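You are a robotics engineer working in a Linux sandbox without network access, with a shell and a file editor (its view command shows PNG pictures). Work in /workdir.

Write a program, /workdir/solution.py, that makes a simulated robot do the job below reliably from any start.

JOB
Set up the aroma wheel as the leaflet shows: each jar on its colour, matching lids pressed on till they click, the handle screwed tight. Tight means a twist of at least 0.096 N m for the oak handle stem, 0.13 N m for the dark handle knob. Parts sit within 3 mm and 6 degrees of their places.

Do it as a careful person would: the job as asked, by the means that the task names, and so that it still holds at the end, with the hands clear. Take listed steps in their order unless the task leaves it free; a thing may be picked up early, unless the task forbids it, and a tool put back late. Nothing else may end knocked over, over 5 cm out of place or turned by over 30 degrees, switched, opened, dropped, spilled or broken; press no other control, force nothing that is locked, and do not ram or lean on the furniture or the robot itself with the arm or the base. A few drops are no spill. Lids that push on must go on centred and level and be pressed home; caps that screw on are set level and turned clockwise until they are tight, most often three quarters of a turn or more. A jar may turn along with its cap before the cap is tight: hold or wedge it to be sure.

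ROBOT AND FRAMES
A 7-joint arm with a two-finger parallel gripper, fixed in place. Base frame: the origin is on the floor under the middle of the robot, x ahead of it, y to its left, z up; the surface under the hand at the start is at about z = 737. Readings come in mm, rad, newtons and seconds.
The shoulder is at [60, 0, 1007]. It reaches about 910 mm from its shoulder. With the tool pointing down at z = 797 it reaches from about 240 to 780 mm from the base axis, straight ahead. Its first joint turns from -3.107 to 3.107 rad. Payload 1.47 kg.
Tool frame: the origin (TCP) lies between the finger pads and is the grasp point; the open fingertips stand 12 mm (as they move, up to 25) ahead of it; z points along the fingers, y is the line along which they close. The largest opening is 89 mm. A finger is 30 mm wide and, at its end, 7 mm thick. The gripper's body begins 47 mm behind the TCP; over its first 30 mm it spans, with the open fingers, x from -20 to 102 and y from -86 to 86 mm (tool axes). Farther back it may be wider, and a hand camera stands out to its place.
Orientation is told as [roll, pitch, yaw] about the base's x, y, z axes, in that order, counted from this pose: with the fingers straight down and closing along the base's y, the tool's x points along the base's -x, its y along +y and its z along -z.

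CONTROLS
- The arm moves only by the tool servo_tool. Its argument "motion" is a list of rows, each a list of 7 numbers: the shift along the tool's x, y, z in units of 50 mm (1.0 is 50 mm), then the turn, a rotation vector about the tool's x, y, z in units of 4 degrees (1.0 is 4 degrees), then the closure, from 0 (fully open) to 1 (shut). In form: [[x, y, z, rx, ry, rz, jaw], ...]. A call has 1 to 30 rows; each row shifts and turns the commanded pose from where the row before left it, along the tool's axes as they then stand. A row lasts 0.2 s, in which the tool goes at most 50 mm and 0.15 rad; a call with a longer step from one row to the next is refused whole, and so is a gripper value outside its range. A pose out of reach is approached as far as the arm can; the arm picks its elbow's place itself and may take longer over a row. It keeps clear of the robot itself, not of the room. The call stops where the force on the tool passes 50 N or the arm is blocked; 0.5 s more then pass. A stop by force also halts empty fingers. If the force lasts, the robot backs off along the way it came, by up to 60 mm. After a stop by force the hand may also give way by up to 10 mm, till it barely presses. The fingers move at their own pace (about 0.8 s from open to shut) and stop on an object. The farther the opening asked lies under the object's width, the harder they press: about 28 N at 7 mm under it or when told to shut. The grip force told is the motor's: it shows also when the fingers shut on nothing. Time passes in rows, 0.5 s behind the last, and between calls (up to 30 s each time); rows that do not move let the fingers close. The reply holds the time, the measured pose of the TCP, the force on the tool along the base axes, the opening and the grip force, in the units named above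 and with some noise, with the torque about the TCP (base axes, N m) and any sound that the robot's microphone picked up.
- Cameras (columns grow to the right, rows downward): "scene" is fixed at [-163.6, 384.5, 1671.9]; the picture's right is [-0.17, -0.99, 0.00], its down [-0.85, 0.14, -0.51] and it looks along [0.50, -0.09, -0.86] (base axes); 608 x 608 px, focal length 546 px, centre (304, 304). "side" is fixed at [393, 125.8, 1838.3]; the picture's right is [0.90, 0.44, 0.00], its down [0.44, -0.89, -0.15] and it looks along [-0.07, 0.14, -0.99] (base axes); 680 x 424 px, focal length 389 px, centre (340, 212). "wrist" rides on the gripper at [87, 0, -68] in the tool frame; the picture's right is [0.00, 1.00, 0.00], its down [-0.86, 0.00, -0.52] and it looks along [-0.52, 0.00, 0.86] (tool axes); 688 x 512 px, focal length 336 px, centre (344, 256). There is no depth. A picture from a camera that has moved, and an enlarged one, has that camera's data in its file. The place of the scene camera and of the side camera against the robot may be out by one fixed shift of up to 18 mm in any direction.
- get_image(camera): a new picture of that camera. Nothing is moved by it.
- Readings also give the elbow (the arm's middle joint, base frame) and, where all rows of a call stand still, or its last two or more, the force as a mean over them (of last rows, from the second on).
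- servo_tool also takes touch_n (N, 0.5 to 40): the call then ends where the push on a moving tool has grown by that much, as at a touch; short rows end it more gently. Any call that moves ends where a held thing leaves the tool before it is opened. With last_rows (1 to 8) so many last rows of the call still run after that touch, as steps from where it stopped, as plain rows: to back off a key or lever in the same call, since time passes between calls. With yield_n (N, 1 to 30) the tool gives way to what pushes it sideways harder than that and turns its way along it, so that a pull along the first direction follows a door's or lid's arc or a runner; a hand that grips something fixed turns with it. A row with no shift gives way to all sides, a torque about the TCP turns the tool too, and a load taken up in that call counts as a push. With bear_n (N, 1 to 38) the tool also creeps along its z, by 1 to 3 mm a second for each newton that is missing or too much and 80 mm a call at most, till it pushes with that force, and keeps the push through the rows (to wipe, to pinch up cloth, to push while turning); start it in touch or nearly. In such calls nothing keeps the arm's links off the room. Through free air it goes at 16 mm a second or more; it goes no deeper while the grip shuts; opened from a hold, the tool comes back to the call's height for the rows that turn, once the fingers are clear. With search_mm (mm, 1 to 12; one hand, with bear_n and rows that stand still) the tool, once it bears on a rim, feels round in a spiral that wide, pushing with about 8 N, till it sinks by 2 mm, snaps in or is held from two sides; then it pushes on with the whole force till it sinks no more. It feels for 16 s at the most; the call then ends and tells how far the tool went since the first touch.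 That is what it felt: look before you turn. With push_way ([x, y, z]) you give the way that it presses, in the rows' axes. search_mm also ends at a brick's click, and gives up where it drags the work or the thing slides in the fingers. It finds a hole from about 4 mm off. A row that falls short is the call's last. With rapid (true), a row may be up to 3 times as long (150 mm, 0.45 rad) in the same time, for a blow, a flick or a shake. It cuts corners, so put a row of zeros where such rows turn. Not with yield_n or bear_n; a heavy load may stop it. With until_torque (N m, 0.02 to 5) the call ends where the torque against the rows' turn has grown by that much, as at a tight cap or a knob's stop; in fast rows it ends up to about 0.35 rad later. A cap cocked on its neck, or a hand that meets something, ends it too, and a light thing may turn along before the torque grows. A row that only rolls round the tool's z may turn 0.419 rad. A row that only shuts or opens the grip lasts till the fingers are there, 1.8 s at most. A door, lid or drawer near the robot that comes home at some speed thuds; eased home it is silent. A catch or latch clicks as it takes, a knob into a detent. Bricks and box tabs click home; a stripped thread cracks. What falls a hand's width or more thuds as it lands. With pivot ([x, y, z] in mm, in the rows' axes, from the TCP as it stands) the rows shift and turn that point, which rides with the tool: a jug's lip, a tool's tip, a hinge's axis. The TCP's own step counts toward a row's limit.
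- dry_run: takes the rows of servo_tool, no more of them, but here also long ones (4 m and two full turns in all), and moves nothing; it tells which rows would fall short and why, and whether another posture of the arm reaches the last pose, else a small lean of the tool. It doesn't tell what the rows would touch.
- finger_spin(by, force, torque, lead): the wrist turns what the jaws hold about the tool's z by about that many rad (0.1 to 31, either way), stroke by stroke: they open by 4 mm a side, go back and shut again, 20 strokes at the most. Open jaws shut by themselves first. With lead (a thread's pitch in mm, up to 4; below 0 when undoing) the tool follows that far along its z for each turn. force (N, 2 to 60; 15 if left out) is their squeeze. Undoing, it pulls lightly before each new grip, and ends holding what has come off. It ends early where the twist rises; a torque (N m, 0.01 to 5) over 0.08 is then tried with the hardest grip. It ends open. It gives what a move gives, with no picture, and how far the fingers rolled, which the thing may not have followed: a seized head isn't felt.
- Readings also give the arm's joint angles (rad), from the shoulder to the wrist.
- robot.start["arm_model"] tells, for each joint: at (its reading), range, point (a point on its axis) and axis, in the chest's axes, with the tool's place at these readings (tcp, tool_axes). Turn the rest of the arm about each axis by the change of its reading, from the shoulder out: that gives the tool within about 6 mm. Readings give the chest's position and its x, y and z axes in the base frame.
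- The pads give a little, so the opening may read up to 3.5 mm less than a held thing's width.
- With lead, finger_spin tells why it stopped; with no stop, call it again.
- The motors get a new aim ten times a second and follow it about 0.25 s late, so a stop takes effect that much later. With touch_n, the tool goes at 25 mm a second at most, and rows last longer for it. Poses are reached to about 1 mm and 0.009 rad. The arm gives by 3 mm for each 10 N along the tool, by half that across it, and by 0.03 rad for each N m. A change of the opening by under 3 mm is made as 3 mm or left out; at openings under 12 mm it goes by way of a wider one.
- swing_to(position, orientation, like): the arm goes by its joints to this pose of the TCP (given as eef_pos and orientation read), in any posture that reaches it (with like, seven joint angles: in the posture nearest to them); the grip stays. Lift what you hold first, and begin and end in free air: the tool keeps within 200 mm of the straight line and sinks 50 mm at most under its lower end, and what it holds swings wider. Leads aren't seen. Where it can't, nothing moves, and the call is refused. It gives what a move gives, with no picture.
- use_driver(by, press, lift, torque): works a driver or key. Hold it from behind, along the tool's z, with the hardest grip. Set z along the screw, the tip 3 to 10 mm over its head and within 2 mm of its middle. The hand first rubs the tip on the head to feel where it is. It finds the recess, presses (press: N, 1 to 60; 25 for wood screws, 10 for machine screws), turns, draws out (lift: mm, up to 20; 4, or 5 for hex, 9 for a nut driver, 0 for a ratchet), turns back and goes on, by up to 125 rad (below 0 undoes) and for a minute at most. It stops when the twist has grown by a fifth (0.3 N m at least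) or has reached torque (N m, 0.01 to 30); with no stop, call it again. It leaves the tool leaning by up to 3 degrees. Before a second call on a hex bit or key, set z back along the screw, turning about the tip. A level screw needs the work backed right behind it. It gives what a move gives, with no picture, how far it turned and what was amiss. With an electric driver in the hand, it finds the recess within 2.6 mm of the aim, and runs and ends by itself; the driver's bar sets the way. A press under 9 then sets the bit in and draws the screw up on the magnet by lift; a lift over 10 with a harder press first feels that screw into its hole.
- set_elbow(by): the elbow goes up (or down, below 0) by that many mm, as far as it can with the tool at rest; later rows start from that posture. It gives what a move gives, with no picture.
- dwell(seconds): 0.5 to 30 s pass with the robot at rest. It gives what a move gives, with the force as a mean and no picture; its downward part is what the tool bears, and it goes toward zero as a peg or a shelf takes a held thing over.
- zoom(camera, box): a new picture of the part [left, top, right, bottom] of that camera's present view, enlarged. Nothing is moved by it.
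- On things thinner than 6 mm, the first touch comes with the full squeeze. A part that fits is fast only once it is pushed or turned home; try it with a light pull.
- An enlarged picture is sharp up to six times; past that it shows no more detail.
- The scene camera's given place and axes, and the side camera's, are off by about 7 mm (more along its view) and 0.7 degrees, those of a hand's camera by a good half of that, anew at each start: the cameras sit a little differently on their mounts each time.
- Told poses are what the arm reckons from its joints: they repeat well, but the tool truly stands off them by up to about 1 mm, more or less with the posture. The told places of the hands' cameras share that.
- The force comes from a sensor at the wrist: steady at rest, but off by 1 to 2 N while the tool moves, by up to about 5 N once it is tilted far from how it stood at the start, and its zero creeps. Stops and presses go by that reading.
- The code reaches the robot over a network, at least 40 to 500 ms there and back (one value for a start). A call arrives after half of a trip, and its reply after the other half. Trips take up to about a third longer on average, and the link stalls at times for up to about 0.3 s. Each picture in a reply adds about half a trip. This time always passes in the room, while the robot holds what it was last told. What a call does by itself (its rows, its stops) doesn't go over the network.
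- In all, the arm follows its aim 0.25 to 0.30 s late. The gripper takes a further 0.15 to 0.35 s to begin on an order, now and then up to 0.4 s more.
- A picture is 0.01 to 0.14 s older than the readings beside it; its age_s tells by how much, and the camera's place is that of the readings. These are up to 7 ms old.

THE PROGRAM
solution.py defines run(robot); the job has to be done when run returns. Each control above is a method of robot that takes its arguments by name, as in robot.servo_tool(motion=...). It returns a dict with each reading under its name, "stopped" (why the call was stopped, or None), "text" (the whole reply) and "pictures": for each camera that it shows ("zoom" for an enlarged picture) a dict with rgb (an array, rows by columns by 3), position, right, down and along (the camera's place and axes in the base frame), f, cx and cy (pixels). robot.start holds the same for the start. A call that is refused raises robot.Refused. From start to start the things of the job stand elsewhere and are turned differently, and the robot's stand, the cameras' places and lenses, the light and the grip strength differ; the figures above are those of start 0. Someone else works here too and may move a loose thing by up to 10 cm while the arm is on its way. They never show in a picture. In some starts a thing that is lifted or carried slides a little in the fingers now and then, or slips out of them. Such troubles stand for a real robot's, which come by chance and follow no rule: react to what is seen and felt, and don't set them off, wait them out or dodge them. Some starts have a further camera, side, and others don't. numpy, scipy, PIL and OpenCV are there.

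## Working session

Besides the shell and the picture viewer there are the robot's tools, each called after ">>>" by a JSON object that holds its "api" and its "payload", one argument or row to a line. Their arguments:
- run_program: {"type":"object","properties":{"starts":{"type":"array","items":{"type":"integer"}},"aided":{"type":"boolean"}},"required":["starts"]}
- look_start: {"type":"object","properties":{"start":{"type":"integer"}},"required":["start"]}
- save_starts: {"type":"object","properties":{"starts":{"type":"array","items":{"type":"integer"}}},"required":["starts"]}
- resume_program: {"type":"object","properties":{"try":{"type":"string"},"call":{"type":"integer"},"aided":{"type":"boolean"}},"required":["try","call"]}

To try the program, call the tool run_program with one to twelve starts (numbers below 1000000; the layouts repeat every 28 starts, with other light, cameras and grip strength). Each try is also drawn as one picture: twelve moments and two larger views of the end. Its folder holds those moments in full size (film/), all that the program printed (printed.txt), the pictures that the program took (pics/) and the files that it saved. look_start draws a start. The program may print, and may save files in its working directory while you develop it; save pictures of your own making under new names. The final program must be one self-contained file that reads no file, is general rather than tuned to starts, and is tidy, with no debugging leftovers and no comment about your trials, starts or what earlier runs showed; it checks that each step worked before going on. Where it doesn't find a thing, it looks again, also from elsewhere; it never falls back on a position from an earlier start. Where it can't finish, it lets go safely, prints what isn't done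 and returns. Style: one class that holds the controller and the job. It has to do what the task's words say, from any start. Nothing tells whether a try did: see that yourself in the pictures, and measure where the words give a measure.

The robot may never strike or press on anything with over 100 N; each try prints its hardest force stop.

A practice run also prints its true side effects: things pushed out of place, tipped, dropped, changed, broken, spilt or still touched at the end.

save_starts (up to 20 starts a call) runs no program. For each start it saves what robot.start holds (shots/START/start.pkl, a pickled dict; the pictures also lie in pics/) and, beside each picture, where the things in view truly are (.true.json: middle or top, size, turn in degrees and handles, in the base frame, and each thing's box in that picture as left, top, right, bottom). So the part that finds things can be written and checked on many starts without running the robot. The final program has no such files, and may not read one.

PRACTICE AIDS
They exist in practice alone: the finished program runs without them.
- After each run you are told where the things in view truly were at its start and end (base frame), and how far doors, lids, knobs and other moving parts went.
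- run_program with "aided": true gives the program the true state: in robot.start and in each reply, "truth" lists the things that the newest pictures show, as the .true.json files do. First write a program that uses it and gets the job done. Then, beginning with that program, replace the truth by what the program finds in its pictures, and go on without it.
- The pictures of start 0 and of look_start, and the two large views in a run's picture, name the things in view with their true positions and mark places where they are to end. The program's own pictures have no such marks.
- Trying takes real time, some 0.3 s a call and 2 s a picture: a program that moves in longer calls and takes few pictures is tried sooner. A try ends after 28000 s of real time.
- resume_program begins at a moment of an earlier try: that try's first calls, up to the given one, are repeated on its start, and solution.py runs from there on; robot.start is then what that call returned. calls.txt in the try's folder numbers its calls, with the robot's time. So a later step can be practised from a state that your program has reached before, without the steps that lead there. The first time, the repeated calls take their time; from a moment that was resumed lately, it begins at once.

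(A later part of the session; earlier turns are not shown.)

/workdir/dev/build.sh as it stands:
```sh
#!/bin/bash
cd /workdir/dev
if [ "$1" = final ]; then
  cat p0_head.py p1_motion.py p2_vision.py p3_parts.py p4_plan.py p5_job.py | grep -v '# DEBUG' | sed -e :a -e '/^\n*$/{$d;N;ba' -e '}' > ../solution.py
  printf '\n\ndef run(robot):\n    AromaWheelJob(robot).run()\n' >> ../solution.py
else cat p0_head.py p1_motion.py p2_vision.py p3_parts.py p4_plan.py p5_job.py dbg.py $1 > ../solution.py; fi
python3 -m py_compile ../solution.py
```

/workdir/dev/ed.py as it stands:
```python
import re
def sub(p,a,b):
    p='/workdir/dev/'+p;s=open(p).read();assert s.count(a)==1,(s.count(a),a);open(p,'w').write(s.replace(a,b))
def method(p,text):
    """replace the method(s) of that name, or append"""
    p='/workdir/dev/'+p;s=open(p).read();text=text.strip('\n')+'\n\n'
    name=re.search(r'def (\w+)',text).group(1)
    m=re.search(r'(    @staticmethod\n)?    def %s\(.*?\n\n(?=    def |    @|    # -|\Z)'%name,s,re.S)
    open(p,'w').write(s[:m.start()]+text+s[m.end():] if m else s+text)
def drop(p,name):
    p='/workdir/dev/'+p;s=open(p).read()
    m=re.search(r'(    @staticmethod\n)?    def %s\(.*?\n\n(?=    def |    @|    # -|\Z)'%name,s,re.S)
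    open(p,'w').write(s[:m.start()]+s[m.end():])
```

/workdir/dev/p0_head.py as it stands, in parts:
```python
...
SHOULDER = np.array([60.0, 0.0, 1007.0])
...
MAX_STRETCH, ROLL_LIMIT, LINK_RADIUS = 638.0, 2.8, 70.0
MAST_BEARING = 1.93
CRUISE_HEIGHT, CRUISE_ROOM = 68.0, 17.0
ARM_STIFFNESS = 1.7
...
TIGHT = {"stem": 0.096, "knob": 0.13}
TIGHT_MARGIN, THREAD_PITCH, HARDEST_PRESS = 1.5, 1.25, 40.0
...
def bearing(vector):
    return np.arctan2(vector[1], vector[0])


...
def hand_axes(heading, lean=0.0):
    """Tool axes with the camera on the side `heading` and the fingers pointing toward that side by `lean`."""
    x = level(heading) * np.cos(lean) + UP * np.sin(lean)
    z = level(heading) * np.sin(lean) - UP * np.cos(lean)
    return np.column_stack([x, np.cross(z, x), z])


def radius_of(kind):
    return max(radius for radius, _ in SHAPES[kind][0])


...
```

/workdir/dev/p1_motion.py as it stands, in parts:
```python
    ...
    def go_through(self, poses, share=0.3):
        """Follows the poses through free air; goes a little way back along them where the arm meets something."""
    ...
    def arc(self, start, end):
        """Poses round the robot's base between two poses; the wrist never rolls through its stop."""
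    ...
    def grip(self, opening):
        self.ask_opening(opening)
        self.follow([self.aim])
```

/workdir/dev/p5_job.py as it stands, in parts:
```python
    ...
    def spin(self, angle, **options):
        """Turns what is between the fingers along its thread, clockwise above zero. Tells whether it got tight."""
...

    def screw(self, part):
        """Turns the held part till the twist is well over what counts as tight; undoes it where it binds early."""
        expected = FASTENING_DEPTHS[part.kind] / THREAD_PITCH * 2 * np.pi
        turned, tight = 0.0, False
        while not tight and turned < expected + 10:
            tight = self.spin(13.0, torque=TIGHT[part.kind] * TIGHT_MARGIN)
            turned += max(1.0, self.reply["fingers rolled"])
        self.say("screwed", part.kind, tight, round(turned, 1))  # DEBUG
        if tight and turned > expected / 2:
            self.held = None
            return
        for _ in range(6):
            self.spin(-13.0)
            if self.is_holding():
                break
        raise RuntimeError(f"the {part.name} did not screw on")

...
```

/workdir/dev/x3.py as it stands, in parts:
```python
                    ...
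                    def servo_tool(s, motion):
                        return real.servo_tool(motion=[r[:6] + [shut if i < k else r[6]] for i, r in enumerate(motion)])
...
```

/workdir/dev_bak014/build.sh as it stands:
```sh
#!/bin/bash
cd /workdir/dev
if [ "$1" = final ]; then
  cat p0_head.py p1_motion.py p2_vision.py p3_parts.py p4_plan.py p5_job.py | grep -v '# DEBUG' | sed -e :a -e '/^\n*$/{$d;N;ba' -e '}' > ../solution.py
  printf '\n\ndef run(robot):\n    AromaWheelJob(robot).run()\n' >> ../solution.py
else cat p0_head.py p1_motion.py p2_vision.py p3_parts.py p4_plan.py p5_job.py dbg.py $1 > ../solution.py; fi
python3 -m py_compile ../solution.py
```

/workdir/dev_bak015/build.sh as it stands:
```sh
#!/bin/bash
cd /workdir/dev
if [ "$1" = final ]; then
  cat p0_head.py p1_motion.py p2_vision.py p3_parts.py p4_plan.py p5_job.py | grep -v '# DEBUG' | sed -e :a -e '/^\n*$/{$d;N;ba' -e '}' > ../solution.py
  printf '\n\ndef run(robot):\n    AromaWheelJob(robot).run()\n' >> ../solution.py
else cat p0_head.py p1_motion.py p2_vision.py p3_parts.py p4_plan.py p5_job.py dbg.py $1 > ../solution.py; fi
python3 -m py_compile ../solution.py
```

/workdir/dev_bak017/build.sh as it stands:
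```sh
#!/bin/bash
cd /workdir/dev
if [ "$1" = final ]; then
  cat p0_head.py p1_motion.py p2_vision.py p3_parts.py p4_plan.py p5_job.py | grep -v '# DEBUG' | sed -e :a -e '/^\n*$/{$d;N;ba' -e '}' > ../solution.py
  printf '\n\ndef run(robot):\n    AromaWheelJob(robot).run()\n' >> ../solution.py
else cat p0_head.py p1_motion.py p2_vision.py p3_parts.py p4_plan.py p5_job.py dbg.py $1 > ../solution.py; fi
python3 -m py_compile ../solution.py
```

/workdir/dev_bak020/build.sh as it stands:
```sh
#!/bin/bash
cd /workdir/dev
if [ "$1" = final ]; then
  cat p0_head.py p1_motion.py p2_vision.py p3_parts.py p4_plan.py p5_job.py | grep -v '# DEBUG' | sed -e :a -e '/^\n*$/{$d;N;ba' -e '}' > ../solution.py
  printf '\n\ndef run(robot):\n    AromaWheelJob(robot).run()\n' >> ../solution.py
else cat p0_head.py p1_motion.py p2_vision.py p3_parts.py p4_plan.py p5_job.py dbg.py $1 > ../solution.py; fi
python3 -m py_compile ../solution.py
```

View /workdir/runs/026_start143/film.png

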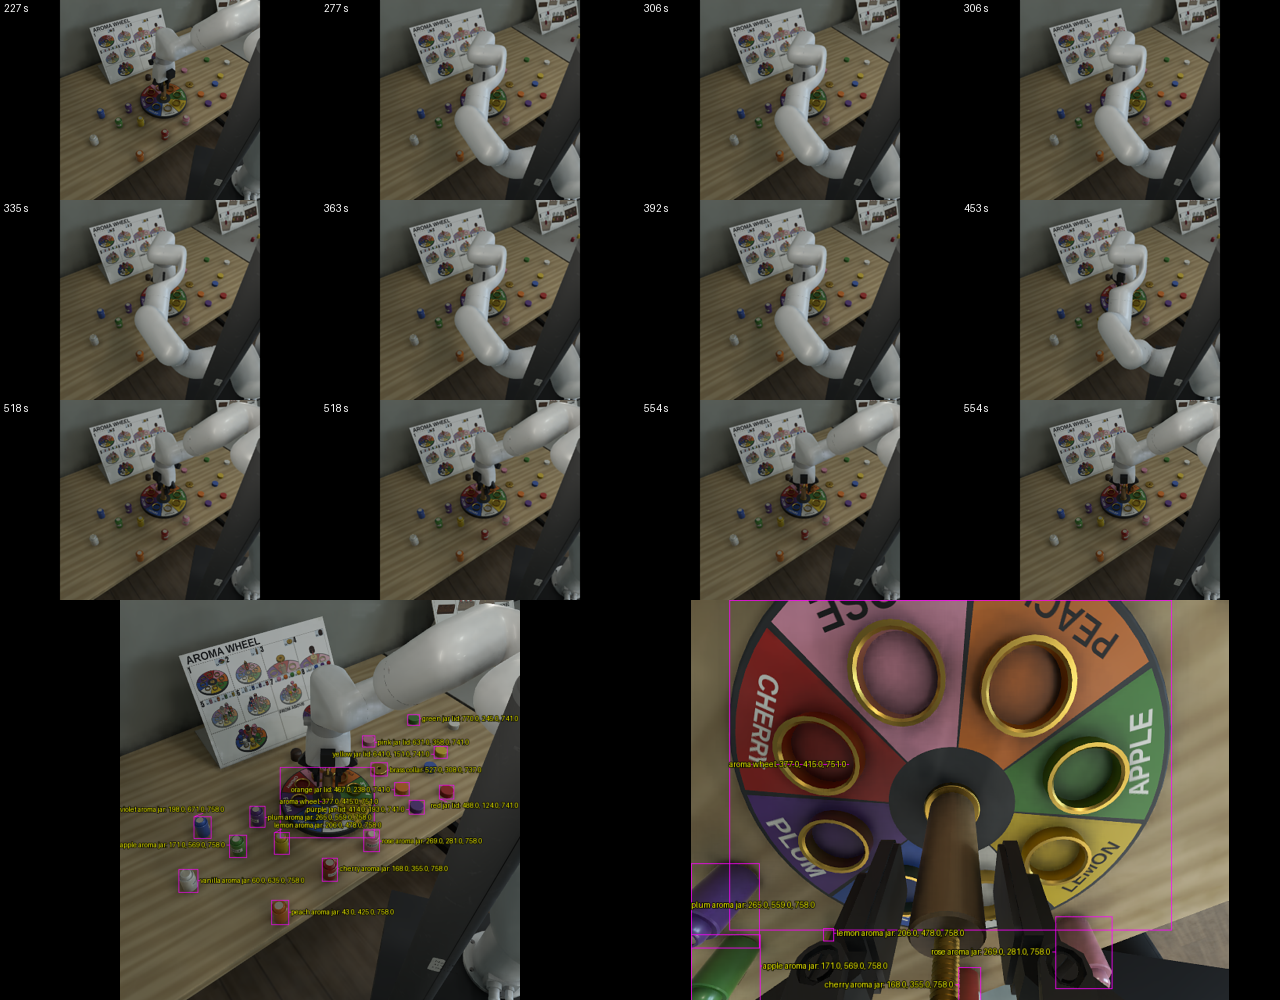

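```bash
cd /workdir && for r in runs/014_start*; do echo $r $(grep -c finger_spin $r/calls.txt); done; grep -h finger_spin runs/014_start*/trace.txt | grep -o "stopped.*" | sort | uniq -c; cat > solution.py <<'E'
import numpy as np
def run(robot):
    def show(o):
        print(o['clock'], o['eef_pos'], o['orientation'][2], o['joint angles'], o['width'], o.get('fingers rolled'), o.get('strokes'), (o.get('stopped') or '')[:60])
    c = 1 - 37 / 88.7
    robot.servo_tool(motion=[[0, 0, 0, 0, 0, 0, c]])
    show(robot.servo_tool(motion=[[0, 0, 0, 0, 0, -np.degrees(2.0) / 4 / 20, c]] * 20))
    for _ in range(8):
        o = robot.finger_spin(by=13.0, force=20, lead=1.25, torque=0.096*1.5)
        show(o)
        if 'torque asked for' in (o.get('stopped') or ''): break
    robot.get_image(camera='wrist')
E
```

```text
runs/014_start10 5
runs/014_start14 5
runs/014_start16 0
runs/014_start25 50
runs/014_start4 5
runs/014_start7 5
      1 stopped: the grip shut on nothing
     47 stopped: the jaws are shut, and hold nothing
      9 stopped: the twist at the wrist rose to the torque asked for
```

>>> {"api": "resume_program", "payload": {
  "try": "024_start143",
  "call": 110,
  "aided": false
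}}

```text
start 143: the program ran to its end; ended at 341 s after 5 calls; force stops 0; side effects: none; picture: runs/028_start143/film.png
truly, at the start (base frame, mm): aroma wheel middle [377.0, 415.0, 751.0], turned -36.0 degrees; lemon aroma jar middle [206.0, 478.0, 758.0], turned 59.0 degrees; apple aroma jar middle [171.0, 569.0, 758.0], turned -91.0 degrees; peach aroma jar middle [43.0, 425.0, 758.0], turned 176.0 degrees; rose aroma jar middle [269.0, 281.0, 758.0], turned -66.0 degrees; cherry aroma jar middle [168.0, 355.0, 758.0], turned -22.0 degrees; plum aroma jar middle [265.0, 559.0, 758.0], turned -119.0 degrees; violet aroma jar middle [198.0, 671.0, 758.0], turned 80.0 degrees; vanilla aroma jar middle [60.0, 635.0, 758.0], turned 28.0 degrees; brass collar middle [527.0, 308.0, 737.0], turned -81.0 degrees; yellow jar lid middle [641.0, 151.0, 741.0], turned -60.0 degrees; green jar lid middle [770.0, 245.0, 741.0], turned 32.0 degrees; orange jar lid middle [467.0, 238.0, 741.0], turned 14.0 degrees; pink jar lid middle [631.0, 358.0, 741.0], turned -108.0 degrees; red jar lid middle [488.0, 124.0, 741.0], turned 115.0 degrees; purple jar lid middle [414.0, 193.0, 741.0], turned 18.0 degrees
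truly, at the end (base frame, mm): aroma wheel middle [377.0, 415.0, 751.0], turned -36.0 degrees; lemon aroma jar middle [206.0, 478.0, 758.0], turned 59.0 degrees; apple aroma jar middle [171.0, 569.0, 758.0], turned -91.0 degrees; peach aroma jar middle [43.0, 425.0, 758.0], turned 176.0 degrees; rose aroma jar middle [269.0, 281.0, 758.0], turned -66.0 degrees; cherry aroma jar middle [168.0, 355.0, 758.0], turned -22.0 degrees; plum aroma jar middle [265.0, 559.0, 758.0], turned -119.0 degrees; violet aroma jar middle [198.0, 671.0, 758.0], turned 80.0 degrees; vanilla aroma jar middle [60.0, 635.0, 758.0], turned 28.0 degrees; brass collar middle [527.0, 308.0, 737.0], turned -81.0 degrees; yellow jar lid middle [641.0, 151.0, 741.0], turned -60.0 degrees; green jar lid middle [770.0, 245.0, 741.0], turned 32.0 degrees; orange jar lid middle [467.0, 238.0, 741.0], turned 14.0 degrees; pink jar lid middle [631.0, 358.0, 741.0], turned -108.0 degrees; red jar lid middle [488.0, 124.0, 741.0], turned 115.0 degrees; purple jar lid middle [414.0, 193.0, 741.0], turned 18.0 degrees
236.4 [376.6, 415.4, 828.1] -0.223 [0.621, 0.367, 0.314, 2.014, -0.15, 0.778, -1.897] 37.6 None None 
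279.9 [377.3, 416.1, 825.0] 2.482 [1.222, 0.377, -0.318, 2.009, 0.148, 0.777, 1.48] 37.2 13.003 5 
340.1 [376.8, 416.0, 821.8] -2.339 [0.929, 0.363, -0.007, 2.014, -0.009, 0.759, 0.126] 36.7 11.903 7 the twist at the wrist rose to the torque asked for
```

```bash
cd /workdir && cp -r dev dev_bak024 && cd dev && python3 - <<'E'
from ed import sub
sub('p5_job.py', '''    def screw(self, part):''', '''    def wind_back(self, way):
        """Opens and rolls the hand against the way of the next strokes, so that these keep off the wrist's stop."""
        self.grip(2 * radius_of(self.held.part.kind) + 14)
        heading = bearing(self.hub - SHOULDER) + way * STROKE_ROLL
        self.go_through(self.arc(self.aim, (self.aim[0], hand_axes(heading))))

    def screw(self, part):''')
sub('p5_job.py', '''            tight = self.spin(13.0, torque=TIGHT[part.kind] * TIGHT_MARGIN)
''', '''            if turned:
                self.wind_back(1)
            tight = self.spin(SPIN_ANGLE if turned else STROKE_ROLL, torque=TIGHT[part.kind] * TIGHT_MARGIN)
''')
sub('p5_job.py', '''            self.spin(-13.0)
''', '''            self.wind_back(-1)
            self.spin(-SPIN_ANGLE)
''')
sub('p0_head.py', '''MAST_BEARING = 1.93
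''', '''STROKE_ROLL, SPIN_ANGLE = 2.0, 13.0
MAST_BEARING = 1.93
''')
E
cd .. && dev/build.sh && grep -n -A42 "def spin" dev/p5_job.py
```

```text
181:    def spin(self, angle, **options):
182-        """Turns what is between the fingers along its thread, clockwise above zero. Tells whether it got tight."""
183-        lead = THREAD_PITCH if angle > 0 else -THREAD_PITCH
184-        stopped = self.read(self.robot.finger_spin(by=angle, force=20, lead=lead, **options))
185-        self.correct_aim(1.0)
186-        if self.opening < 3:
187-            raise RuntimeError("there is nothing between the fingers")
188-        self.ask_opening(self.opening - 10 if self.is_holding() else self.opening)
189-        return "torque asked for" in (stopped or "")
190-
191-    def wind_back(self, way):
192-        """Opens and rolls the hand against the way of the next strokes, so that these keep off the wrist's stop."""
193-        self.grip(2 * radius_of(self.held.part.kind) + 14)
194-        heading = bearing(self.hub - SHOULDER) + way * STROKE_ROLL
195-        self.go_through(self.arc(self.aim, (self.aim[0], hand_axes(heading))))
196-
197-    def screw(self, part):
198-        """Turns the held part till the twist is well over what counts as tight; undoes it where it binds early."""
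199-        expected = FASTENING_DEPTHS[part.kind] / THREAD_PITCH * 2 * np.pi
200-        turned, tight = 0.0, False
201-        while not tight and turned < expected + 10:
202-            if turned:
203-                self.wind_back(1)
204-            tight = self.spin(SPIN_ANGLE if turned else STROKE_ROLL, torque=TIGHT[part.kind] * TIGHT_MARGIN)
205-            turned += max(1.0, self.reply["fingers rolled"])
206-        self.say("screwed", part.kind, tight, round(turned, 1))  # DEBUG
207-        if tight and turned > expected / 2:
208-            self.held = None
209-            return
210-        for _ in range(6):
211-            self.wind_back(-1)
212-            self.spin(-SPIN_ANGLE)
213-            if self.is_holding():
214-                break
215-        raise RuntimeError(f"the {part.name} did not screw on")
216-
217-    def press(self, part):
218-        """Presses on the placed part with the fingertips till it is home, which for a lid is till it clicks."""
219-        self.move(*self.pressing_pose(part, 20))
220-        self.ask_opening(NARROW_OPENING if part.kind == "collar" else 0)
221-        self.hover(self.pressing_pose, part, 30)
222-        self.move(*self.pressing_pose(part, 16))
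223-        (seated, axes), unloaded = self.pressing_pose(part, 0), self.force
```

>>> {"api": "run_program", "payload": {
  "starts": [143,161,162,170,173,176],
  "aided": true
}}

```text
start 143: the program ran to its end; ended at 1461 s after 679 calls; force stops 0; side effects: none; picture: runs/029_start143/film.png
truly, at the start (base frame, mm): aroma wheel middle [377.0, 415.0, 751.0], turned -36.0 degrees; lemon aroma jar middle [206.0, 478.0, 758.0], turned 59.0 degrees; apple aroma jar middle [171.0, 569.0, 758.0], turned -91.0 degrees; peach aroma jar middle [43.0, 425.0, 758.0], turned 176.0 degrees; rose aroma jar middle [269.0, 281.0, 758.0], turned -66.0 degrees; cherry aroma jar middle [168.0, 355.0, 758.0], turned -22.0 degrees; plum aroma jar middle [265.0, 559.0, 758.0], turned -119.0 degrees; violet aroma jar middle [198.0, 671.0, 758.0], turned 80.0 degrees; vanilla aroma jar middle [60.0, 635.0, 758.0], turned 28.0 degrees; brass collar middle [527.0, 308.0, 737.0], turned -81.0 degrees; yellow jar lid middle [641.0, 151.0, 741.0], turned -60.0 degrees; green jar lid middle [770.0, 245.0, 741.0], turned 32.0 degrees; orange jar lid middle [467.0, 238.0, 741.0], turned 14.0 degrees; pink jar lid middle [631.0, 358.0, 741.0], turned -108.0 degrees; red jar lid middle [488.0, 124.0, 741.0], turned 115.0 degrees; purple jar lid middle [414.0, 193.0, 741.0], turned 18.0 degrees
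truly, at the end (base frame, mm): aroma wheel middle [377.0, 415.0, 751.0], turned -36.0 degrees; lemon aroma jar middle [359.0, 345.0, 777.0], turned -117.0 degrees; apple aroma jar middle [415.0, 354.0, 777.0], turned -1.0 degrees; peach aroma jar middle [447.0, 399.0, 777.0], turned 70.0 degrees; rose aroma jar middle [438.0, 453.0, 777.0], turned -89.0 degrees; cherry aroma jar middle [394.0, 486.0, 777.0], turned -17.0 degrees; plum aroma jar middle [340.0, 478.0, 777.0], turned -72.0 degrees; violet aroma jar middle [307.0, 433.0, 777.0], turned 168.0 degrees; vanilla aroma jar middle [315.0, 378.0, 777.0], turned 149.0 degrees; brass collar middle [378.0, 416.0, 836.0], turned -63.0 degrees; yellow jar lid middle [359.0, 345.0, 802.0], turned -178.0 degrees; green jar lid middle [415.0, 354.0, 802.0], turned -44.0 degrees; orange jar lid middle [447.0, 399.0, 802.0], turned -27.0 degrees; pink jar lid middle [438.0, 453.0, 802.0], turned -93.0 degrees; red jar lid middle [394.0, 486.0, 802.0], turned 177.0 degrees; purple jar lid middle [340.0, 478.0, 802.0], turned 112.0 degrees
102 brass collar stopped in row 5: the held thing left the tool
212 green jar stopped in row 5: the held thing left the tool
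402 pink lid stopped in row 5: the held thing left the tool
679  The aroma wheel is set up.
679  real s 1395

start 161: the program ran to its end; ended at 1146 s after 592 calls; force stops 0; side effects: none; picture: runs/029_start161/film.png
truly, at the start (base frame, mm): aroma wheel middle [417.0, 399.0, 756.0], turned 132.0 degrees; lemon aroma jar middle [364.0, 709.0, 762.0], turned 162.0 degrees; apple aroma jar middle [206.0, 710.0, 762.0], turned -171.0 degrees; peach aroma jar middle [122.0, 537.0, 762.0], turned 157.0 degrees; rose aroma jar middle [312.0, 571.0, 762.0], turned 81.0 degrees; cherry aroma jar middle [283.0, 302.0, 762.0], turned -173.0 degrees; plum aroma jar middle [602.0, 478.0, 762.0], turned -39.0 degrees; violet aroma jar middle [401.0, 626.0, 762.0], turned 124.0 degrees; vanilla aroma jar middle [530.0, 549.0, 762.0], turned -41.0 degrees; brass collar middle [627.0, -36.0, 742.0], turned 54.0 degrees; yellow jar lid middle [586.0, 82.0, 745.0], turned -34.0 degrees; green jar lid middle [547.0, 292.0, 745.0], turned 36.0 degrees; orange jar lid middle [585.0, 194.0, 745.0], turned 146.0 degrees; pink jar lid middle [379.0, 209.0, 745.0], turned -45.0 degrees; red jar lid middle [817.0, 152.0, 745.0], turned 98.0 degrees; purple jar lid middle [751.0, 122.0, 745.0], turned -25.0 degrees
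truly, at the end (base frame, mm): aroma wheel middle [417.0, 399.0, 756.0], turned 132.0 degrees; lemon aroma jar middle [448.0, 464.0, 781.0], turned 161.0 degrees; apple aroma jar middle [393.0, 468.0, 781.0], turned -140.0 degrees; peach aroma jar middle [353.0, 431.0, 781.0], turned -132.0 degrees; rose aroma jar middle [350.0, 375.0, 781.0], turned -146.0 degrees; cherry aroma jar middle [387.0, 335.0, 781.0], turned 25.0 degrees; plum aroma jar middle [442.0, 332.0, 781.0], turned -151.0 degrees; violet aroma jar middle [483.0, 369.0, 781.0], turned 39.0 degrees; vanilla aroma jar middle [485.0, 423.0, 781.0], turned -71.0 degrees; brass collar middle [418.0, 400.0, 840.0], turned 98.0 degrees; yellow jar lid middle [448.0, 464.0, 807.0], turned 21.0 degrees; green jar lid middle [393.0, 468.0, 807.0], turned 123.0 degrees; orange jar lid middle [353.0, 431.0, 807.0], turned -80.0 degrees; pink jar lid middle [350.0, 375.0, 807.0], turned 121.0 degrees; red jar lid middle [387.0, 335.0, 807.0], turned -22.0 degrees; purple jar lid middle [442.0, 332.0, 807.0], turned -105.0 degrees
592  The aroma wheel is set up.
592  real s 1157

start 162: the program ran to its end; ended at 1214 s after 594 calls; force stops 0; side effects: none; picture: runs/029_start162/film.png
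truly, at the start (base frame, mm): aroma wheel middle [399.0, 421.0, 756.0], turned -37.0 degrees; lemon aroma jar middle [25.0, 563.0, 763.0], turned -153.0 degrees; apple aroma jar middle [162.0, 562.0, 763.0], turned 116.0 degrees; peach aroma jar middle [179.0, 380.0, 763.0], turned 55.0 degrees; rose aroma jar middle [289.0, 625.0, 763.0], turned 130.0 degrees; cherry aroma jar middle [185.0, 777.0, 763.0], turned -148.0 degrees; plum aroma jar middle [230.0, 314.0, 763.0], turned 16.0 degrees; violet aroma jar middle [235.0, 588.0, 763.0], turned 54.0 degrees; vanilla aroma jar middle [185.0, 495.0, 763.0], turned -13.0 degrees; brass collar middle [657.0, 366.0, 742.0], turned -60.0 degrees; yellow jar lid middle [539.0, 332.0, 746.0], turned 27.0 degrees; green jar lid middle [664.0, 79.0, 746.0], turned -100.0 degrees; orange jar lid middle [599.0, 246.0, 746.0], turned -49.0 degrees; pink jar lid middle [728.0, 423.0, 746.0], turned 102.0 degrees; red jar lid middle [406.0, 196.0, 746.0], turned 24.0 degrees; purple jar lid middle [649.0, 471.0, 746.0], turned -89.0 degrees
truly, at the end (base frame, mm): aroma wheel middle [399.0, 421.0, 756.0], turned -37.0 degrees; lemon aroma jar middle [381.0, 352.0, 782.0], turned 10.0 degrees; apple aroma jar middle [435.0, 360.0, 782.0], turned -22.0 degrees; peach aroma jar middle [468.0, 403.0, 782.0], turned -32.0 degrees; rose aroma jar middle [460.0, 457.0, 782.0], turned 95.0 degrees; cherry aroma jar middle [417.0, 490.0, 782.0], turned -171.0 degrees; plum aroma jar middle [363.0, 484.0, 782.0], turned 75.0 degrees; violet aroma jar middle [329.0, 440.0, 782.0], turned 151.0 degrees; vanilla aroma jar middle [336.0, 384.0, 782.0], turned 121.0 degrees; brass collar middle [399.0, 422.0, 841.0], turned -62.0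 degrees; yellow jar lid middle [381.0, 352.0, 807.0], turned -104.0 degrees; green jar lid middle [435.0, 360.0, 807.0], turned -166.0 degrees; orange jar lid middle [468.0, 403.0, 807.0], turned -88.0 degrees; pink jar lid middle [460.0, 457.0, 807.0], turned 82.0 degrees; red jar lid middle [417.0, 490.0, 807.0], turned 69.0 degrees; purple jar lid middle [363.0, 484.0, 807.0], turned -8.0 degrees
101  the fingers missed the brass collar
594  The aroma wheel is set up.
594  real s 1255

start 170: the program ran to its end; ended at 1210 s after 543 calls; force stops 0; side effects: none; picture: runs/029_start170/film.png
truly, at the start (base frame, mm): aroma wheel middle [431.0, 341.0, 751.0], turned 52.0 degrees; lemon aroma jar middle [226.0, 552.0, 757.0], turned 54.0 degrees; apple aroma jar middle [70.0, 461.0, 757.0], turned -62.0 degrees; peach aroma jar middle [239.0, 389.0, 757.0], turned 162.0 degrees; rose aroma jar middle [182.0, 462.0, 757.0], turned 172.0 degrees; cherry aroma jar middle [324.0, 180.0, 757.0], turned -168.0 degrees; plum aroma jar middle [256.0, 490.0, 757.0], turned 99.0 degrees; violet aroma jar middle [209.0, 310.0, 757.0], turned -160.0 degrees; vanilla aroma jar middle [453.0, 544.0, 757.0], turned -3.0 degrees; brass collar middle [724.0, 99.0, 737.0], turned -54.0 degrees; yellow jar lid middle [449.0, 112.0, 740.0], turned 14.0 degrees; green jar lid middle [509.0, 90.0, 740.0], turned -55.0 degrees; orange jar lid middle [642.0, 398.0, 740.0], turned -74.0 degrees; pink jar lid middle [585.0, 223.0, 740.0], turned -170.0 degrees; red jar lid middle [609.0, -63.0, 740.0], turned 20.0 degrees; purple jar lid middle [594.0, 71.0, 740.0], turned 55.0 degrees
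truly, at the end (base frame, mm): aroma wheel middle [431.0, 341.0, 751.0], turned 52.0 degrees; lemon aroma jar middle [501.0, 322.0, 776.0], turned -33.0 degrees; apple aroma jar middle [494.0, 376.0, 776.0], turned -122.0 degrees; peach aroma jar middle [450.0, 410.0, 776.0], turned 171.0 degrees; rose aroma jar middle [396.0, 403.0, 776.0], turned -143.0 degrees; cherry aroma jar middle [362.0, 360.0, 776.0], turned -39.0 degrees; plum aroma jar middle [368.0, 305.0, 776.0], turned -131.0 degrees; violet aroma jar middle [412.0, 272.0, 776.0], turned 30.0 degrees; vanilla aroma jar middle [467.0, 278.0, 776.0], turned -118.0 degrees; brass collar middle [432.0, 341.0, 835.0], turned -25.0 degrees; yellow jar lid middle [501.0, 322.0, 801.0], turned -17.0 degrees; green jar lid middle [494.0, 376.0, 801.0], turned -38.0 degrees; orange jar lid middle [450.0, 410.0, 801.0], turned -2.0 degrees; pink jar lid middle [396.0, 403.0, 801.0], turned -73.0 degrees; red jar lid middle [362.0, 360.0, 801.0], turned -170.0 degrees; purple jar lid middle [368.0, 305.0, 801.0], turned -113.0 degrees
98  the fingers missed the brass collar
543  The aroma wheel is set up.
543  real s 1193

start 173: the program ran to its end; ended at 1093 s after 555 calls; force stops 0; side effects: none; picture: runs/029_start173/film.png
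truly, at the start (base frame, mm): aroma wheel middle [400.0, 468.0, 751.0], turned 51.0 degrees; lemon aroma jar middle [265.0, 568.0, 758.0], turned 56.0 degrees; apple aroma jar middle [228.0, 651.0, 758.0], turned -51.0 degrees; peach aroma jar middle [297.0, 613.0, 758.0], turned 9.0 degrees; rose aroma jar middle [192.0, 556.0, 758.0], turned 113.0 degrees; cherry aroma jar middle [60.0, 549.0, 758.0], turned 115.0 degrees; plum aroma jar middle [188.0, 397.0, 758.0], turned -73.0 degrees; violet aroma jar middle [238.0, 812.0, 758.0], turned -153.0 degrees; vanilla aroma jar middle [130.0, 432.0, 758.0], turned -59.0 degrees; brass collar middle [437.0, 215.0, 737.0], turned 38.0 degrees; yellow jar lid middle [641.0, 304.0, 741.0], turned 116.0 degrees; green jar lid middle [542.0, 382.0, 741.0], turned 179.0 degrees; orange jar lid middle [328.0, 323.0, 741.0], turned -138.0 degrees; pink jar lid middle [393.0, 265.0, 741.0], turned -154.0 degrees; red jar lid middle [606.0, 60.0, 741.0], turned 108.0 degrees; purple jar lid middle [614.0, 235.0, 741.0], turned -87.0 degrees
truly, at the end (base frame, mm): aroma wheel middle [400.0, 468.0, 751.0], turned 51.0 degrees; lemon aroma jar middle [470.0, 447.0, 777.0], turned -30.0 degrees; apple aroma jar middle [463.0, 501.0, 777.0], turned -97.0 degrees; peach aroma jar middle [421.0, 536.0, 777.0], turned 19.0 degrees; rose aroma jar middle [367.0, 532.0, 777.0], turned 154.0 degrees; cherry aroma jar middle [332.0, 489.0, 777.0], turned -172.0 degrees; plum aroma jar middle [337.0, 434.0, 777.0], turned 64.0 degrees; violet aroma jar middle [379.0, 399.0, 777.0], turned 26.0 degrees; vanilla aroma jar middle [435.0, 404.0, 777.0], turned 160.0 degrees; brass collar middle [401.0, 468.0, 835.0], turned 95.0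 degrees; yellow jar lid middle [470.0, 447.0, 802.0], turned 71.0 degrees; green jar lid middle [463.0, 501.0, 802.0], turned -175.0 degrees; orange jar lid middle [421.0, 536.0, 802.0], turned -115.0 degrees; pink jar lid middle [367.0, 532.0, 802.0], turned -76.0 degrees; red jar lid middle [332.0, 489.0, 802.0], turned -95.0 degrees; purple jar lid middle [337.0, 434.0, 802.0], turned 100.0 degrees
555  The aroma wheel is set up.
555  real s 1104

start 176: the program ran to its end; ended at 1254 s after 540 calls; force stops 0; side effects: none; picture: runs/029_start176/film.png
truly, at the start (base frame, mm): aroma wheel middle [438.0, 284.0, 751.0], turned -50.0 degrees; lemon aroma jar middle [207.0, 358.0, 757.0], turned -139.0 degrees; apple aroma jar middle [478.0, 684.0, 757.0], turned -101.0 degrees; peach aroma jar middle [299.0, 528.0, 757.0], turned 67.0 degrees; rose aroma jar middle [234.0, 490.0, 757.0], turned 99.0 degrees; cherry aroma jar middle [248.0, 569.0, 757.0], turned 12.0 degrees; plum aroma jar middle [409.0, 571.0, 757.0], turned 75.0 degrees; violet aroma jar middle [375.0, 96.0, 757.0], turned -15.0 degrees; vanilla aroma jar middle [174.0, 464.0, 757.0], turned 78.0 degrees; brass collar middle [659.0, 177.0, 737.0], turned 163.0 degrees; yellow jar lid middle [662.0, 22.0, 740.0], turned 109.0 degrees; green jar lid middle [463.0, 503.0, 740.0], turned 112.0 degrees; orange jar lid middle [506.0, 117.0, 740.0], turned 57.0 degrees; pink jar lid middle [491.0, -13.0, 740.0], turned -108.0 degrees; red jar lid middle [553.0, 158.0, 740.0], turned 70.0 degrees; purple jar lid middle [423.0, 33.0, 740.0], turned -175.0 degrees
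truly, at the end (base frame, mm): aroma wheel middle [438.0, 284.0, 751.0], turned -50.0 degrees; lemon aroma jar middle [405.0, 221.0, 776.0], turned 37.0 degrees; apple aroma jar middle [459.0, 215.0, 776.0], turned 113.0 degrees; peach aroma jar middle [501.0, 251.0, 776.0], turned -26.0 degrees; rose aroma jar middle [505.0, 305.0, 776.0], turned 47.0 degrees; cherry aroma jar middle [471.0, 348.0, 776.0], turned 4.0 degrees; plum aroma jar middle [417.0, 353.0, 776.0], turned 123.0 degrees; violet aroma jar middle [374.0, 318.0, 776.0], turned 121.0 degrees; vanilla aroma jar middle [369.0, 262.0, 776.0], turned -163.0 degrees; brass collar middle [438.0, 284.0, 835.0], turned 177.0 degrees; yellow jar lid middle [405.0, 221.0, 801.0], turned -13.0 degrees; green jar lid middle [459.0, 215.0, 801.0], turned -12.0 degrees; orange jar lid middle [501.0, 251.0, 801.0], turned 14.0 degrees; pink jar lid middle [505.0, 305.0, 801.0], turned -89.0 degrees; red jar lid middle [471.0, 348.0, 801.0], turned 115.0 degrees; purple jar lid middle [417.0, 353.0, 801.0], turned -73.0 degrees
540  The aroma wheel is set up.
540  real s 1269
```

```bash
cd /workdir && for r in runs/029_start*; do echo $r $(grep -E "finger_spin|wind_back>go_through|screwed" $r/trace.txt | sed -E 's/.*\[([-0-9.]+),([-0-9.]+),[-0-9.]+,[-0-9.]+,([-0-9.]+)\].*rolled: ([0-9.]+).*strokes: ([0-9]+).*/(\2,\3)r\4s\5/; s/.* \[([-0-9.]+),([-0-9.]+),[-0-9.]+,[-0-9.]+,([-0-9.]+)\] .*/w(\2,\3)/'); done | cut -c1-330; grep -B1 -A1 -E "screw" runs/029_start161/trace.txt | cut -c1-230; echo; grep -B8 -A3 "PRINT.*missed" runs/029_start162/trace.txt | cut -c1-220;  grep -B8 -A3 "PRINT.*missed" runs/029_start170/trace.txt | cut -c1-220; grep "find brass" runs/029_start1{62,70}/trace.txt
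```

```text
runs/029_start143 (-0.1,2.0)r2.007s2 w(0.5,-1.3) w(0.6,-1.8) (-0.3,1.5)r13.003s5 w(0.2,-1.7) w(0.3,-1.9) (-0.2,0.8)r9.896s5 # screwed stem True 24.9 (-0.1,2.0)r2.007s2 w(0.4,-1.3) w(0.4,-1.9) (0.1,1.6)r13.003s5 w(0.6,-1.6) w(0.6,-1.8) (0.2,1.6)r13.003s5 w(0.7,-1.6) w(0.7,-1.8) (0.3,0.9)r9.669s5 # screwed knob True 37.7
runs/029_start161 (-0.1,2.0)r2.007s2 w(0.5,-1.3) w(0.6,-1.8) (-0.3,1.5)r13.003s5 w(0.2,-1.7) w(0.3,-1.9) (-0.2,0.8)r9.896s5 # screwed stem True 24.9 (-0.1,2.0)r2.007s2 w(0.4,-1.3) w(0.5,-1.9) (0.1,1.6)r13.003s5 w(0.6,-1.6) w(0.6,-1.8) (0.1,1.6)r13.003s5 w(0.6,-1.6) w(0.7,-1.8) (0.3,0.8)r9.652s5 # screwed knob True 37.7
runs/029_start162 (-0.1,2.0)r2.007s2 w(0.5,-1.2) w(0.6,-1.8) (-0.3,1.5)r13.003s5 w(0.3,-1.7) w(0.3,-1.9) (-0.2,0.7)r9.931s5 # screwed stem True 24.9 (-0.1,2.0)r2.007s2 w(0.4,-1.3) w(0.5,-1.9) (0.1,1.6)r13.003s5 w(0.6,-1.6) w(0.6,-1.8) (0.1,1.6)r13.003s5 w(0.6,-1.6) w(0.7,-1.8) (0.3,0.8)r9.669s5 # screwed knob True 37.7
runs/029_start170 (-0.3,1.9)r2.007s2 w(0.2,-1.3) w(0.3,-1.9) (-0.0,1.6)r13.003s5 w(0.5,-1.6) w(0.5,-1.8) (-0.3,0.7)r9.896s5 # screwed stem True 24.9 (0.0,2.0)r2.007s2 w(0.4,-1.3) w(0.4,-1.9) (0.1,1.6)r13.003s5 w(0.5,-1.7) w(0.5,-1.9) (0.2,1.6)r13.003s5 w(0.6,-1.6) w(0.6,-1.9) (0.3,0.8)r9.634s5 # screwed knob True 37.6
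runs/029_start173 (-0.2,1.9)r2.007s2 w(0.5,-1.2) w(0.6,-1.7) (-0.0,1.6)r13.003s5 w(0.6,-1.5) w(0.6,-1.7) (0.1,0.9)r9.861s5 # screwed stem True 24.9 (-0.0,2.0)r2.007s2 w(0.5,-1.2) w(0.6,-1.8) (0.1,1.6)r13.003s5 w(0.7,-1.5) w(0.7,-1.7) (0.1,1.6)r13.003s5 w(0.7,-1.5) w(0.7,-1.7) (0.2,1.0)r10.071s5 # screwed knob True 38.1
runs/029_start176 (-0.2,1.9)r2.007s2 w(0.2,-1.4) w(0.3,-1.9) (-0.5,1.5)r13.003s5 w(-0.1,-1.8) w(-0.0,-2.0) (-0.4,0.7)r9.896s5 # screwed stem True 24.9 (-0.1,2.0)r2.007s2 w(0.2,-1.4) w(0.2,-2.0) (0.1,1.6)r13.003s5 w(0.4,-1.7) w(0.4,-2.0) (0.2,1.6)r13.003s5 w(0.4,-1.7) w(0.4,-1.9) (0.2,0.9)r9.634s5 # screwed knob True 37.6
  # rest oak stem [ 0.47  0.06 -0.78] [ 0.38  0.31 -5.42]
82 fit>screw>spin finger_spin by=2.0 force=20 lead=1.25 torqu=0.14400000000000002 172.3 [417.8,398.8,833.4] [0.2,0.2,0.0] [-0.03,0.04,0.02] 37.6 0.1 [0.9,-0.1,0.1,0.8,2.0] fingers rolled: 2.007 | strokes: 2
83 screw>wind_back>grip  motio=1 173.1 [417.7,398.8,833.5] [0.0,0.2,0.1] [-0.03,0.01,0.01] 37.6 0.0 [0.9,-0.1,0.1,0.8,2.0] 
84 screw>wind_back>go_through  motio=30 179.7 [417.7,398.7,832.9] [0.2,0.1,-0.2] [-0.03,0.04,0.0] 37.6 0.0 [0.4,0.5,-0.3,0.8,-1.3] 
85 screw>wind_back>go_through  motio=5 181.3 [418.2,399.2,833.2] [0.2,0.3,-0.2] [-0.04,0.02,0.01] 37.6 0.1 [0.3,0.6,-0.3,0.8,-1.8] 
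86 fit>screw>spin finger_spin by=13.0 force=20 lead=1.25 torqu=0.14400000000000002 225.3 [417.7,398.9,830.6] [0.1,0.2,0.1] [-0.05,0.02,0.03] 37.6 0.1 [1.2,-0.3,0.2,0.8,1.5] fingers rolled: 13.003 | strokes: 5
87 screw>wind_back>grip  motio=1 226.1 [417.8,398.9,830.7] [0.0,0.1,0.1] [-0.03,0.0,0.03] 37.6 0.0 [1.2,-0.3,0.2,0.8,1.5] 
88 screw>wind_back>go_through  motio=30 232.7 [417.6,399.2,830.1] [0.3,0.1,-0.1] [-0.03,0.04,0.01] 37.6 0.0 [0.6,0.2,-0.1,0.8,-1.7] 
89 screw>wind_back>go_through  motio=2 233.8 [416.9,398.6,830.7] [0.1,0.3,0.3] [-0.06,0.03,0.02] 37.6 0.0 [0.6,0.3,-0.1,0.8,-1.9] 
90 fit>screw>spin finger_spin by=13.0 force=20 lead=1.25 torqu=0.14400000000000002 273.3 [416.8,399.4,829.6] [0.1,0.1,0.3] [-0.02,0.01,0.01] 37.6 0.0 [1.1,-0.2,0.1,0.8,0.8] fingers rolled: 9.896 | strokes: 5 | stopped: the twist a
  # screwed stem True 24.9
91 rise>move>go_through  motio=5 274.9 [416.6,399.1,902.7] [0.3,-0.1,0.1] [0.0,0.04,0.02] 37.6 0.1 [1.1,-0.2,0.1,1.0,0.8] 
--
  # rest dark knob [0.49 0.25 0.47] [ 0.53  0.18 -7.97]
126 fit>screw>spin finger_spin by=2.0 force=20 lead=1.25 torqu=0.195 333.4 [417.1,399.3,882.6] [-0.2,0.2,0.5] [-0.04,-0.04,0.01] 48.0 0.0 [0.9,-0.1,0.0,0.9,2.0] fingers rolled: 2.007 | strokes: 2
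127 screw>wind_back>grip  motio=1 334.2 [417.1,399.4,882.6] [-0.2,0.2,0.4] [-0.04,-0.04,0.02] 48.0 0.1 [0.9,-0.1,0.0,0.9,2.0] 
128 screw>wind_back>go_through  motio=30 340.8 [417.1,399.6,882.8] [0.0,0.3,0.3] [-0.06,-0.01,0.03] 48.0 0.0 [0.5,0.4,-0.1,0.9,-1.3] 
129 screw>wind_back>go_through  motio=5 342.4 [416.7,399.6,882.0] [0.3,0.1,0.4] [-0.02,0.03,0.01] 48.0 0.1 [0.4,0.5,-0.2,0.9,-1.9] 
130 fit>screw>spin finger_spin by=13.0 force=20 lead=1.25 torqu=0.195 386.7 [417.3,399.4,880.7] [0.1,0.1,0.4] [-0.03,0.01,0.01] 48.0 0.0 [0.8,0.1,-0.1,0.9,1.6] fingers rolled: 13.003 | strokes: 5
131 screw>wind_back>grip  motio=1 387.5 [417.3,399.4,880.6] [0.3,0.1,0.6] [-0.02,0.03,0.01] 48.0 0.0 [0.8,0.1,-0.1,0.9,1.6] 
132 screw>wind_back>go_through  motio=30 394.1 [416.9,399.6,880.8] [0.3,0.2,0.8] [-0.05,0.03,0.02] 48.0 0.0 [0.3,0.6,-0.2,0.9,-1.6] 
133 screw>wind_back>go_through  motio=2 395.1 [417.0,399.1,880.9] [0.2,0.1,0.4] [-0.03,0.02,0.01] 48.0 0.0 [0.3,0.6,-0.3,0.9,-1.8] 
134 fit>screw>spin finger_spin by=13.0 force=20 lead=1.25 torqu=0.195 439.7 [417.3,399.2,878.5] [0.3,0.3,0.7] [-0.06,0.04,0.02] 47.6 0.0 [0.7,0.1,-0.1,0.9,1.6] fingers rolled: 13.003 | strokes: 5
135 screw>wind_back>grip  motio=1 440.5 [417.3,399.2,878.5] [0.5,0.3,0.7] [-0.07,0.05,0.02] 47.6 0.0 [0.7,0.1,-0.1,0.9,1.6] 
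136 screw>wind_back>go_through  motio=30 447.1 [417.4,399.4,878.5] [0.0,0.2,0.7] [-0.04,-0.01,0.01] 47.6 0.1 [0.3,0.6,-0.3,0.9,-1.6] 
137 screw>wind_back>go_through  motio=2 448.2 [417.3,399.2,878.3] [-0.1,0.2,0.4] [-0.04,-0.04,0.03] 47.6 0.1 [0.2,0.7,-0.3,0.9,-1.8] 
138 fit>screw>spin finger_spin by=13.0 force=20 lead=1.25 torqu=0.195 489.4 [417.2,399.3,876.7] [-0.1,0.4,0.3] [-0.07,-0.01,0.02] 46.8 0.1 [0.6,0.3,-0.1,0.9,0.8] fingers rolled: 9.652 | strokes: 5 | stopped: the twist at the wrist
  # screwed knob True 37.7
139 rise>move>go_through  motio=4 490.8 [416.4,399.8,922.7] [0.0,0.0,0.1] [-0.01,-0.02,0.02] 46.8 0.1 [0.6,0.3,-0.1,1.0,0.8] 

95 arrive>travel>go_through  motio=12 291.1 [657.4,368.0,828.1] [0.1,0.1,0.5] [-0.03,0.01,0.0] 62.5 0.1 [0.6,-0.1,0.1,1.2,-0.0] 
96 pick>reach_for>shoot get_image  
  # find brass collar True 1.00 0.73 [657.15 366.82 739.16]   [1. 0.]
97 reach_for>move>go_through  motio=2 292.3 [656.9,366.8,819.5] [0.0,0.0,0.4] [-0.01,0.0,0.0] 62.5 0.0 [0.6,-0.1,0.1,1.2,-0.0] 
98 pick>reach_for>feel  motio=22 touch=4 297.4 [657.1,367.3,758.5] [-0.4,-0.3,0.9] [-0.02,-0.02,-0.01] 62.5 0.0 [0.6,-0.1,0.1,1.1,-0.0] stopped in row 22: touch
99 rise>move>go_through  motio=2 298.4 [657.1,367.3,759.5] [0.0,0.0,0.3] [-0.02,-0.01,0.0] 62.5 0.1 [0.6,-0.1,0.1,1.1,-0.1] 
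100 take_upright>pick>grip  motio=1 299.8 [658.1,367.2,762.7] [0.2,-0.3,3.4] [-0.08,-0.02,0.0] 34.8 1.0 [0.6,-0.1,0.1,1.1,-0.1] 
101 take_upright>pick>grip  motio=1 301.0 [656.8,366.9,759.5] [0.0,0.3,0.5] [-0.05,-0.04,0.0] 57.7 0.2 [0.6,-0.1,0.1,1.1,-0.1] 
  # PRINT Trying again: the fingers missed the brass collar
102 rise>move>go_through  motio=4 302.4 [656.9,366.9,799.6] [-0.1,0.1,0.5] [-0.03,-0.03,0.0] 57.7 0.1 [0.6,-0.1,0.1,1.2,-0.0] 
103 look_at>travel>go_through  motio=13 305.6 [637.8,212.2,1076.9] [-0.2,0.1,-0.4] [-0.02,-0.07,-0.02] 14.4 0.2 [0.5,-0.2,0.0,0.8,-0.0] 
104 look_over>look_at>shoot get_image  
92 arrive>travel>go_through  motio=15 295.7 [722.9,99.1,820.5] [0.0,-0.2,0.1] [0.02,0.0,0.01] 62.6 0.1 [0.3,-0.3,0.3,1.1,-0.1] 
93 pick>reach_for>shoot get_image  
  # find brass collar True 1.00 0.74 [723.46  99.08 732.28]   [1. 0.]
94 reach_for>move>go_through  motio=2 297.4 [722.3,98.9,812.4] [0.2,-0.2,0.1] [0.03,0.03,0.01] 62.6 0.1 [0.3,-0.3,0.3,1.1,-0.1] 
95 pick>reach_for>feel  motio=22 touch=4 302.6 [723.0,99.1,752.7] [-0.2,-0.5,0.6] [0.06,0.04,0.01] 62.6 0.2 [0.3,-0.3,0.3,1.0,-0.1] stopped in row 22: touch
96 rise>move>go_through  motio=2 303.8 [722.7,98.9,753.8] [0.4,-0.2,0.0] [0.03,0.05,-0.01] 62.6 0.1 [0.3,-0.3,0.3,1.0,-0.1] 
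97 take_upright>pick>grip  motio=1 305.4 [723.8,99.3,756.8] [0.3,0.1,3.9] [0.02,0.11,-0.02] 33.8 0.9 [0.3,-0.3,0.3,1.0,-0.1] 
98 take_upright>pick>grip  motio=1 306.9 [722.8,99.0,753.7] [0.2,-0.1,0.3] [0.02,0.02,0.0] 58.0 0.6 [0.3,-0.3,0.3,1.0,-0.1] 
  # PRINT Trying again: the fingers missed the brass collar
99 rise>move>go_through  motio=3 308.2 [722.6,98.5,793.9] [0.1,-0.2,0.0] [0.02,0.02,0.01] 58.0 0.0 [0.3,-0.3,0.3,1.0,-0.1] 
100 look_at>travel>go_through  motio=12 311.5 [674.5,-32.4,1069.7] [1.3,-0.2,0.4] [0.02,0.2,0.01] 14.0 0.1 [0.4,-0.4,0.1,0.7,-0.1] 
101 look_over>look_at>shoot get_image  
runs/029_start162/trace.txt:  # find brass collar True 1.00 0.73 [657.15 366.82 739.16]   [1. 0.]
runs/029_start162/trace.txt:  # find brass collar True 1.00 0.72 [582.65 424.4  739.16]   [1. 0.]
runs/029_start170/trace.txt:  # find brass collar True 1.00 0.74 [723.46  99.08 732.28]   [1. 0.]
runs/029_start170/trace.txt:  # find brass collar True 1.00 0.70 [775.48 115.38 732.28]   [1. 0.]
runs/029_start170/trace.txt:  # find brass collar True 1.00 0.73 [691.22 120.17 732.28]   [1. 0.]
```

```bash
cd /workdir && dev/build.sh final && diff final_024.py solution.py; awk 'length>120' solution.py | wc -l; grep -c "DEBUG\|truth\|self.say" solution.py; cp solution.py dev/final_030.txt; rm final_024.py
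```

```text
25a26
> STROKE_ROLL, SPIN_ANGLE = 2.0, 13.0
1504a1506,1511
>     def wind_back(self, way):
>         """Opens and rolls the hand against the way of the next strokes, so that these keep off the wrist's stop."""
>         self.grip(2 * radius_of(self.held.part.kind) + 14)
>         heading = bearing(self.hub - SHOULDER) + way * STROKE_ROLL
>         self.go_through(self.arc(self.aim, (self.aim[0], hand_axes(heading))))
> 
1510c1517,1519
<             tight = self.spin(13.0, torque=TIGHT[part.kind] * TIGHT_MARGIN)
---
>             if turned:
>                 self.wind_back(1)
>             tight = self.spin(SPIN_ANGLE if turned else STROKE_ROLL, torque=TIGHT[part.kind] * TIGHT_MARGIN)
1516c1525,1526
<             self.spin(-13.0)
---
>             self.wind_back(-1)
>             self.spin(-SPIN_ANGLE)
0
0
```

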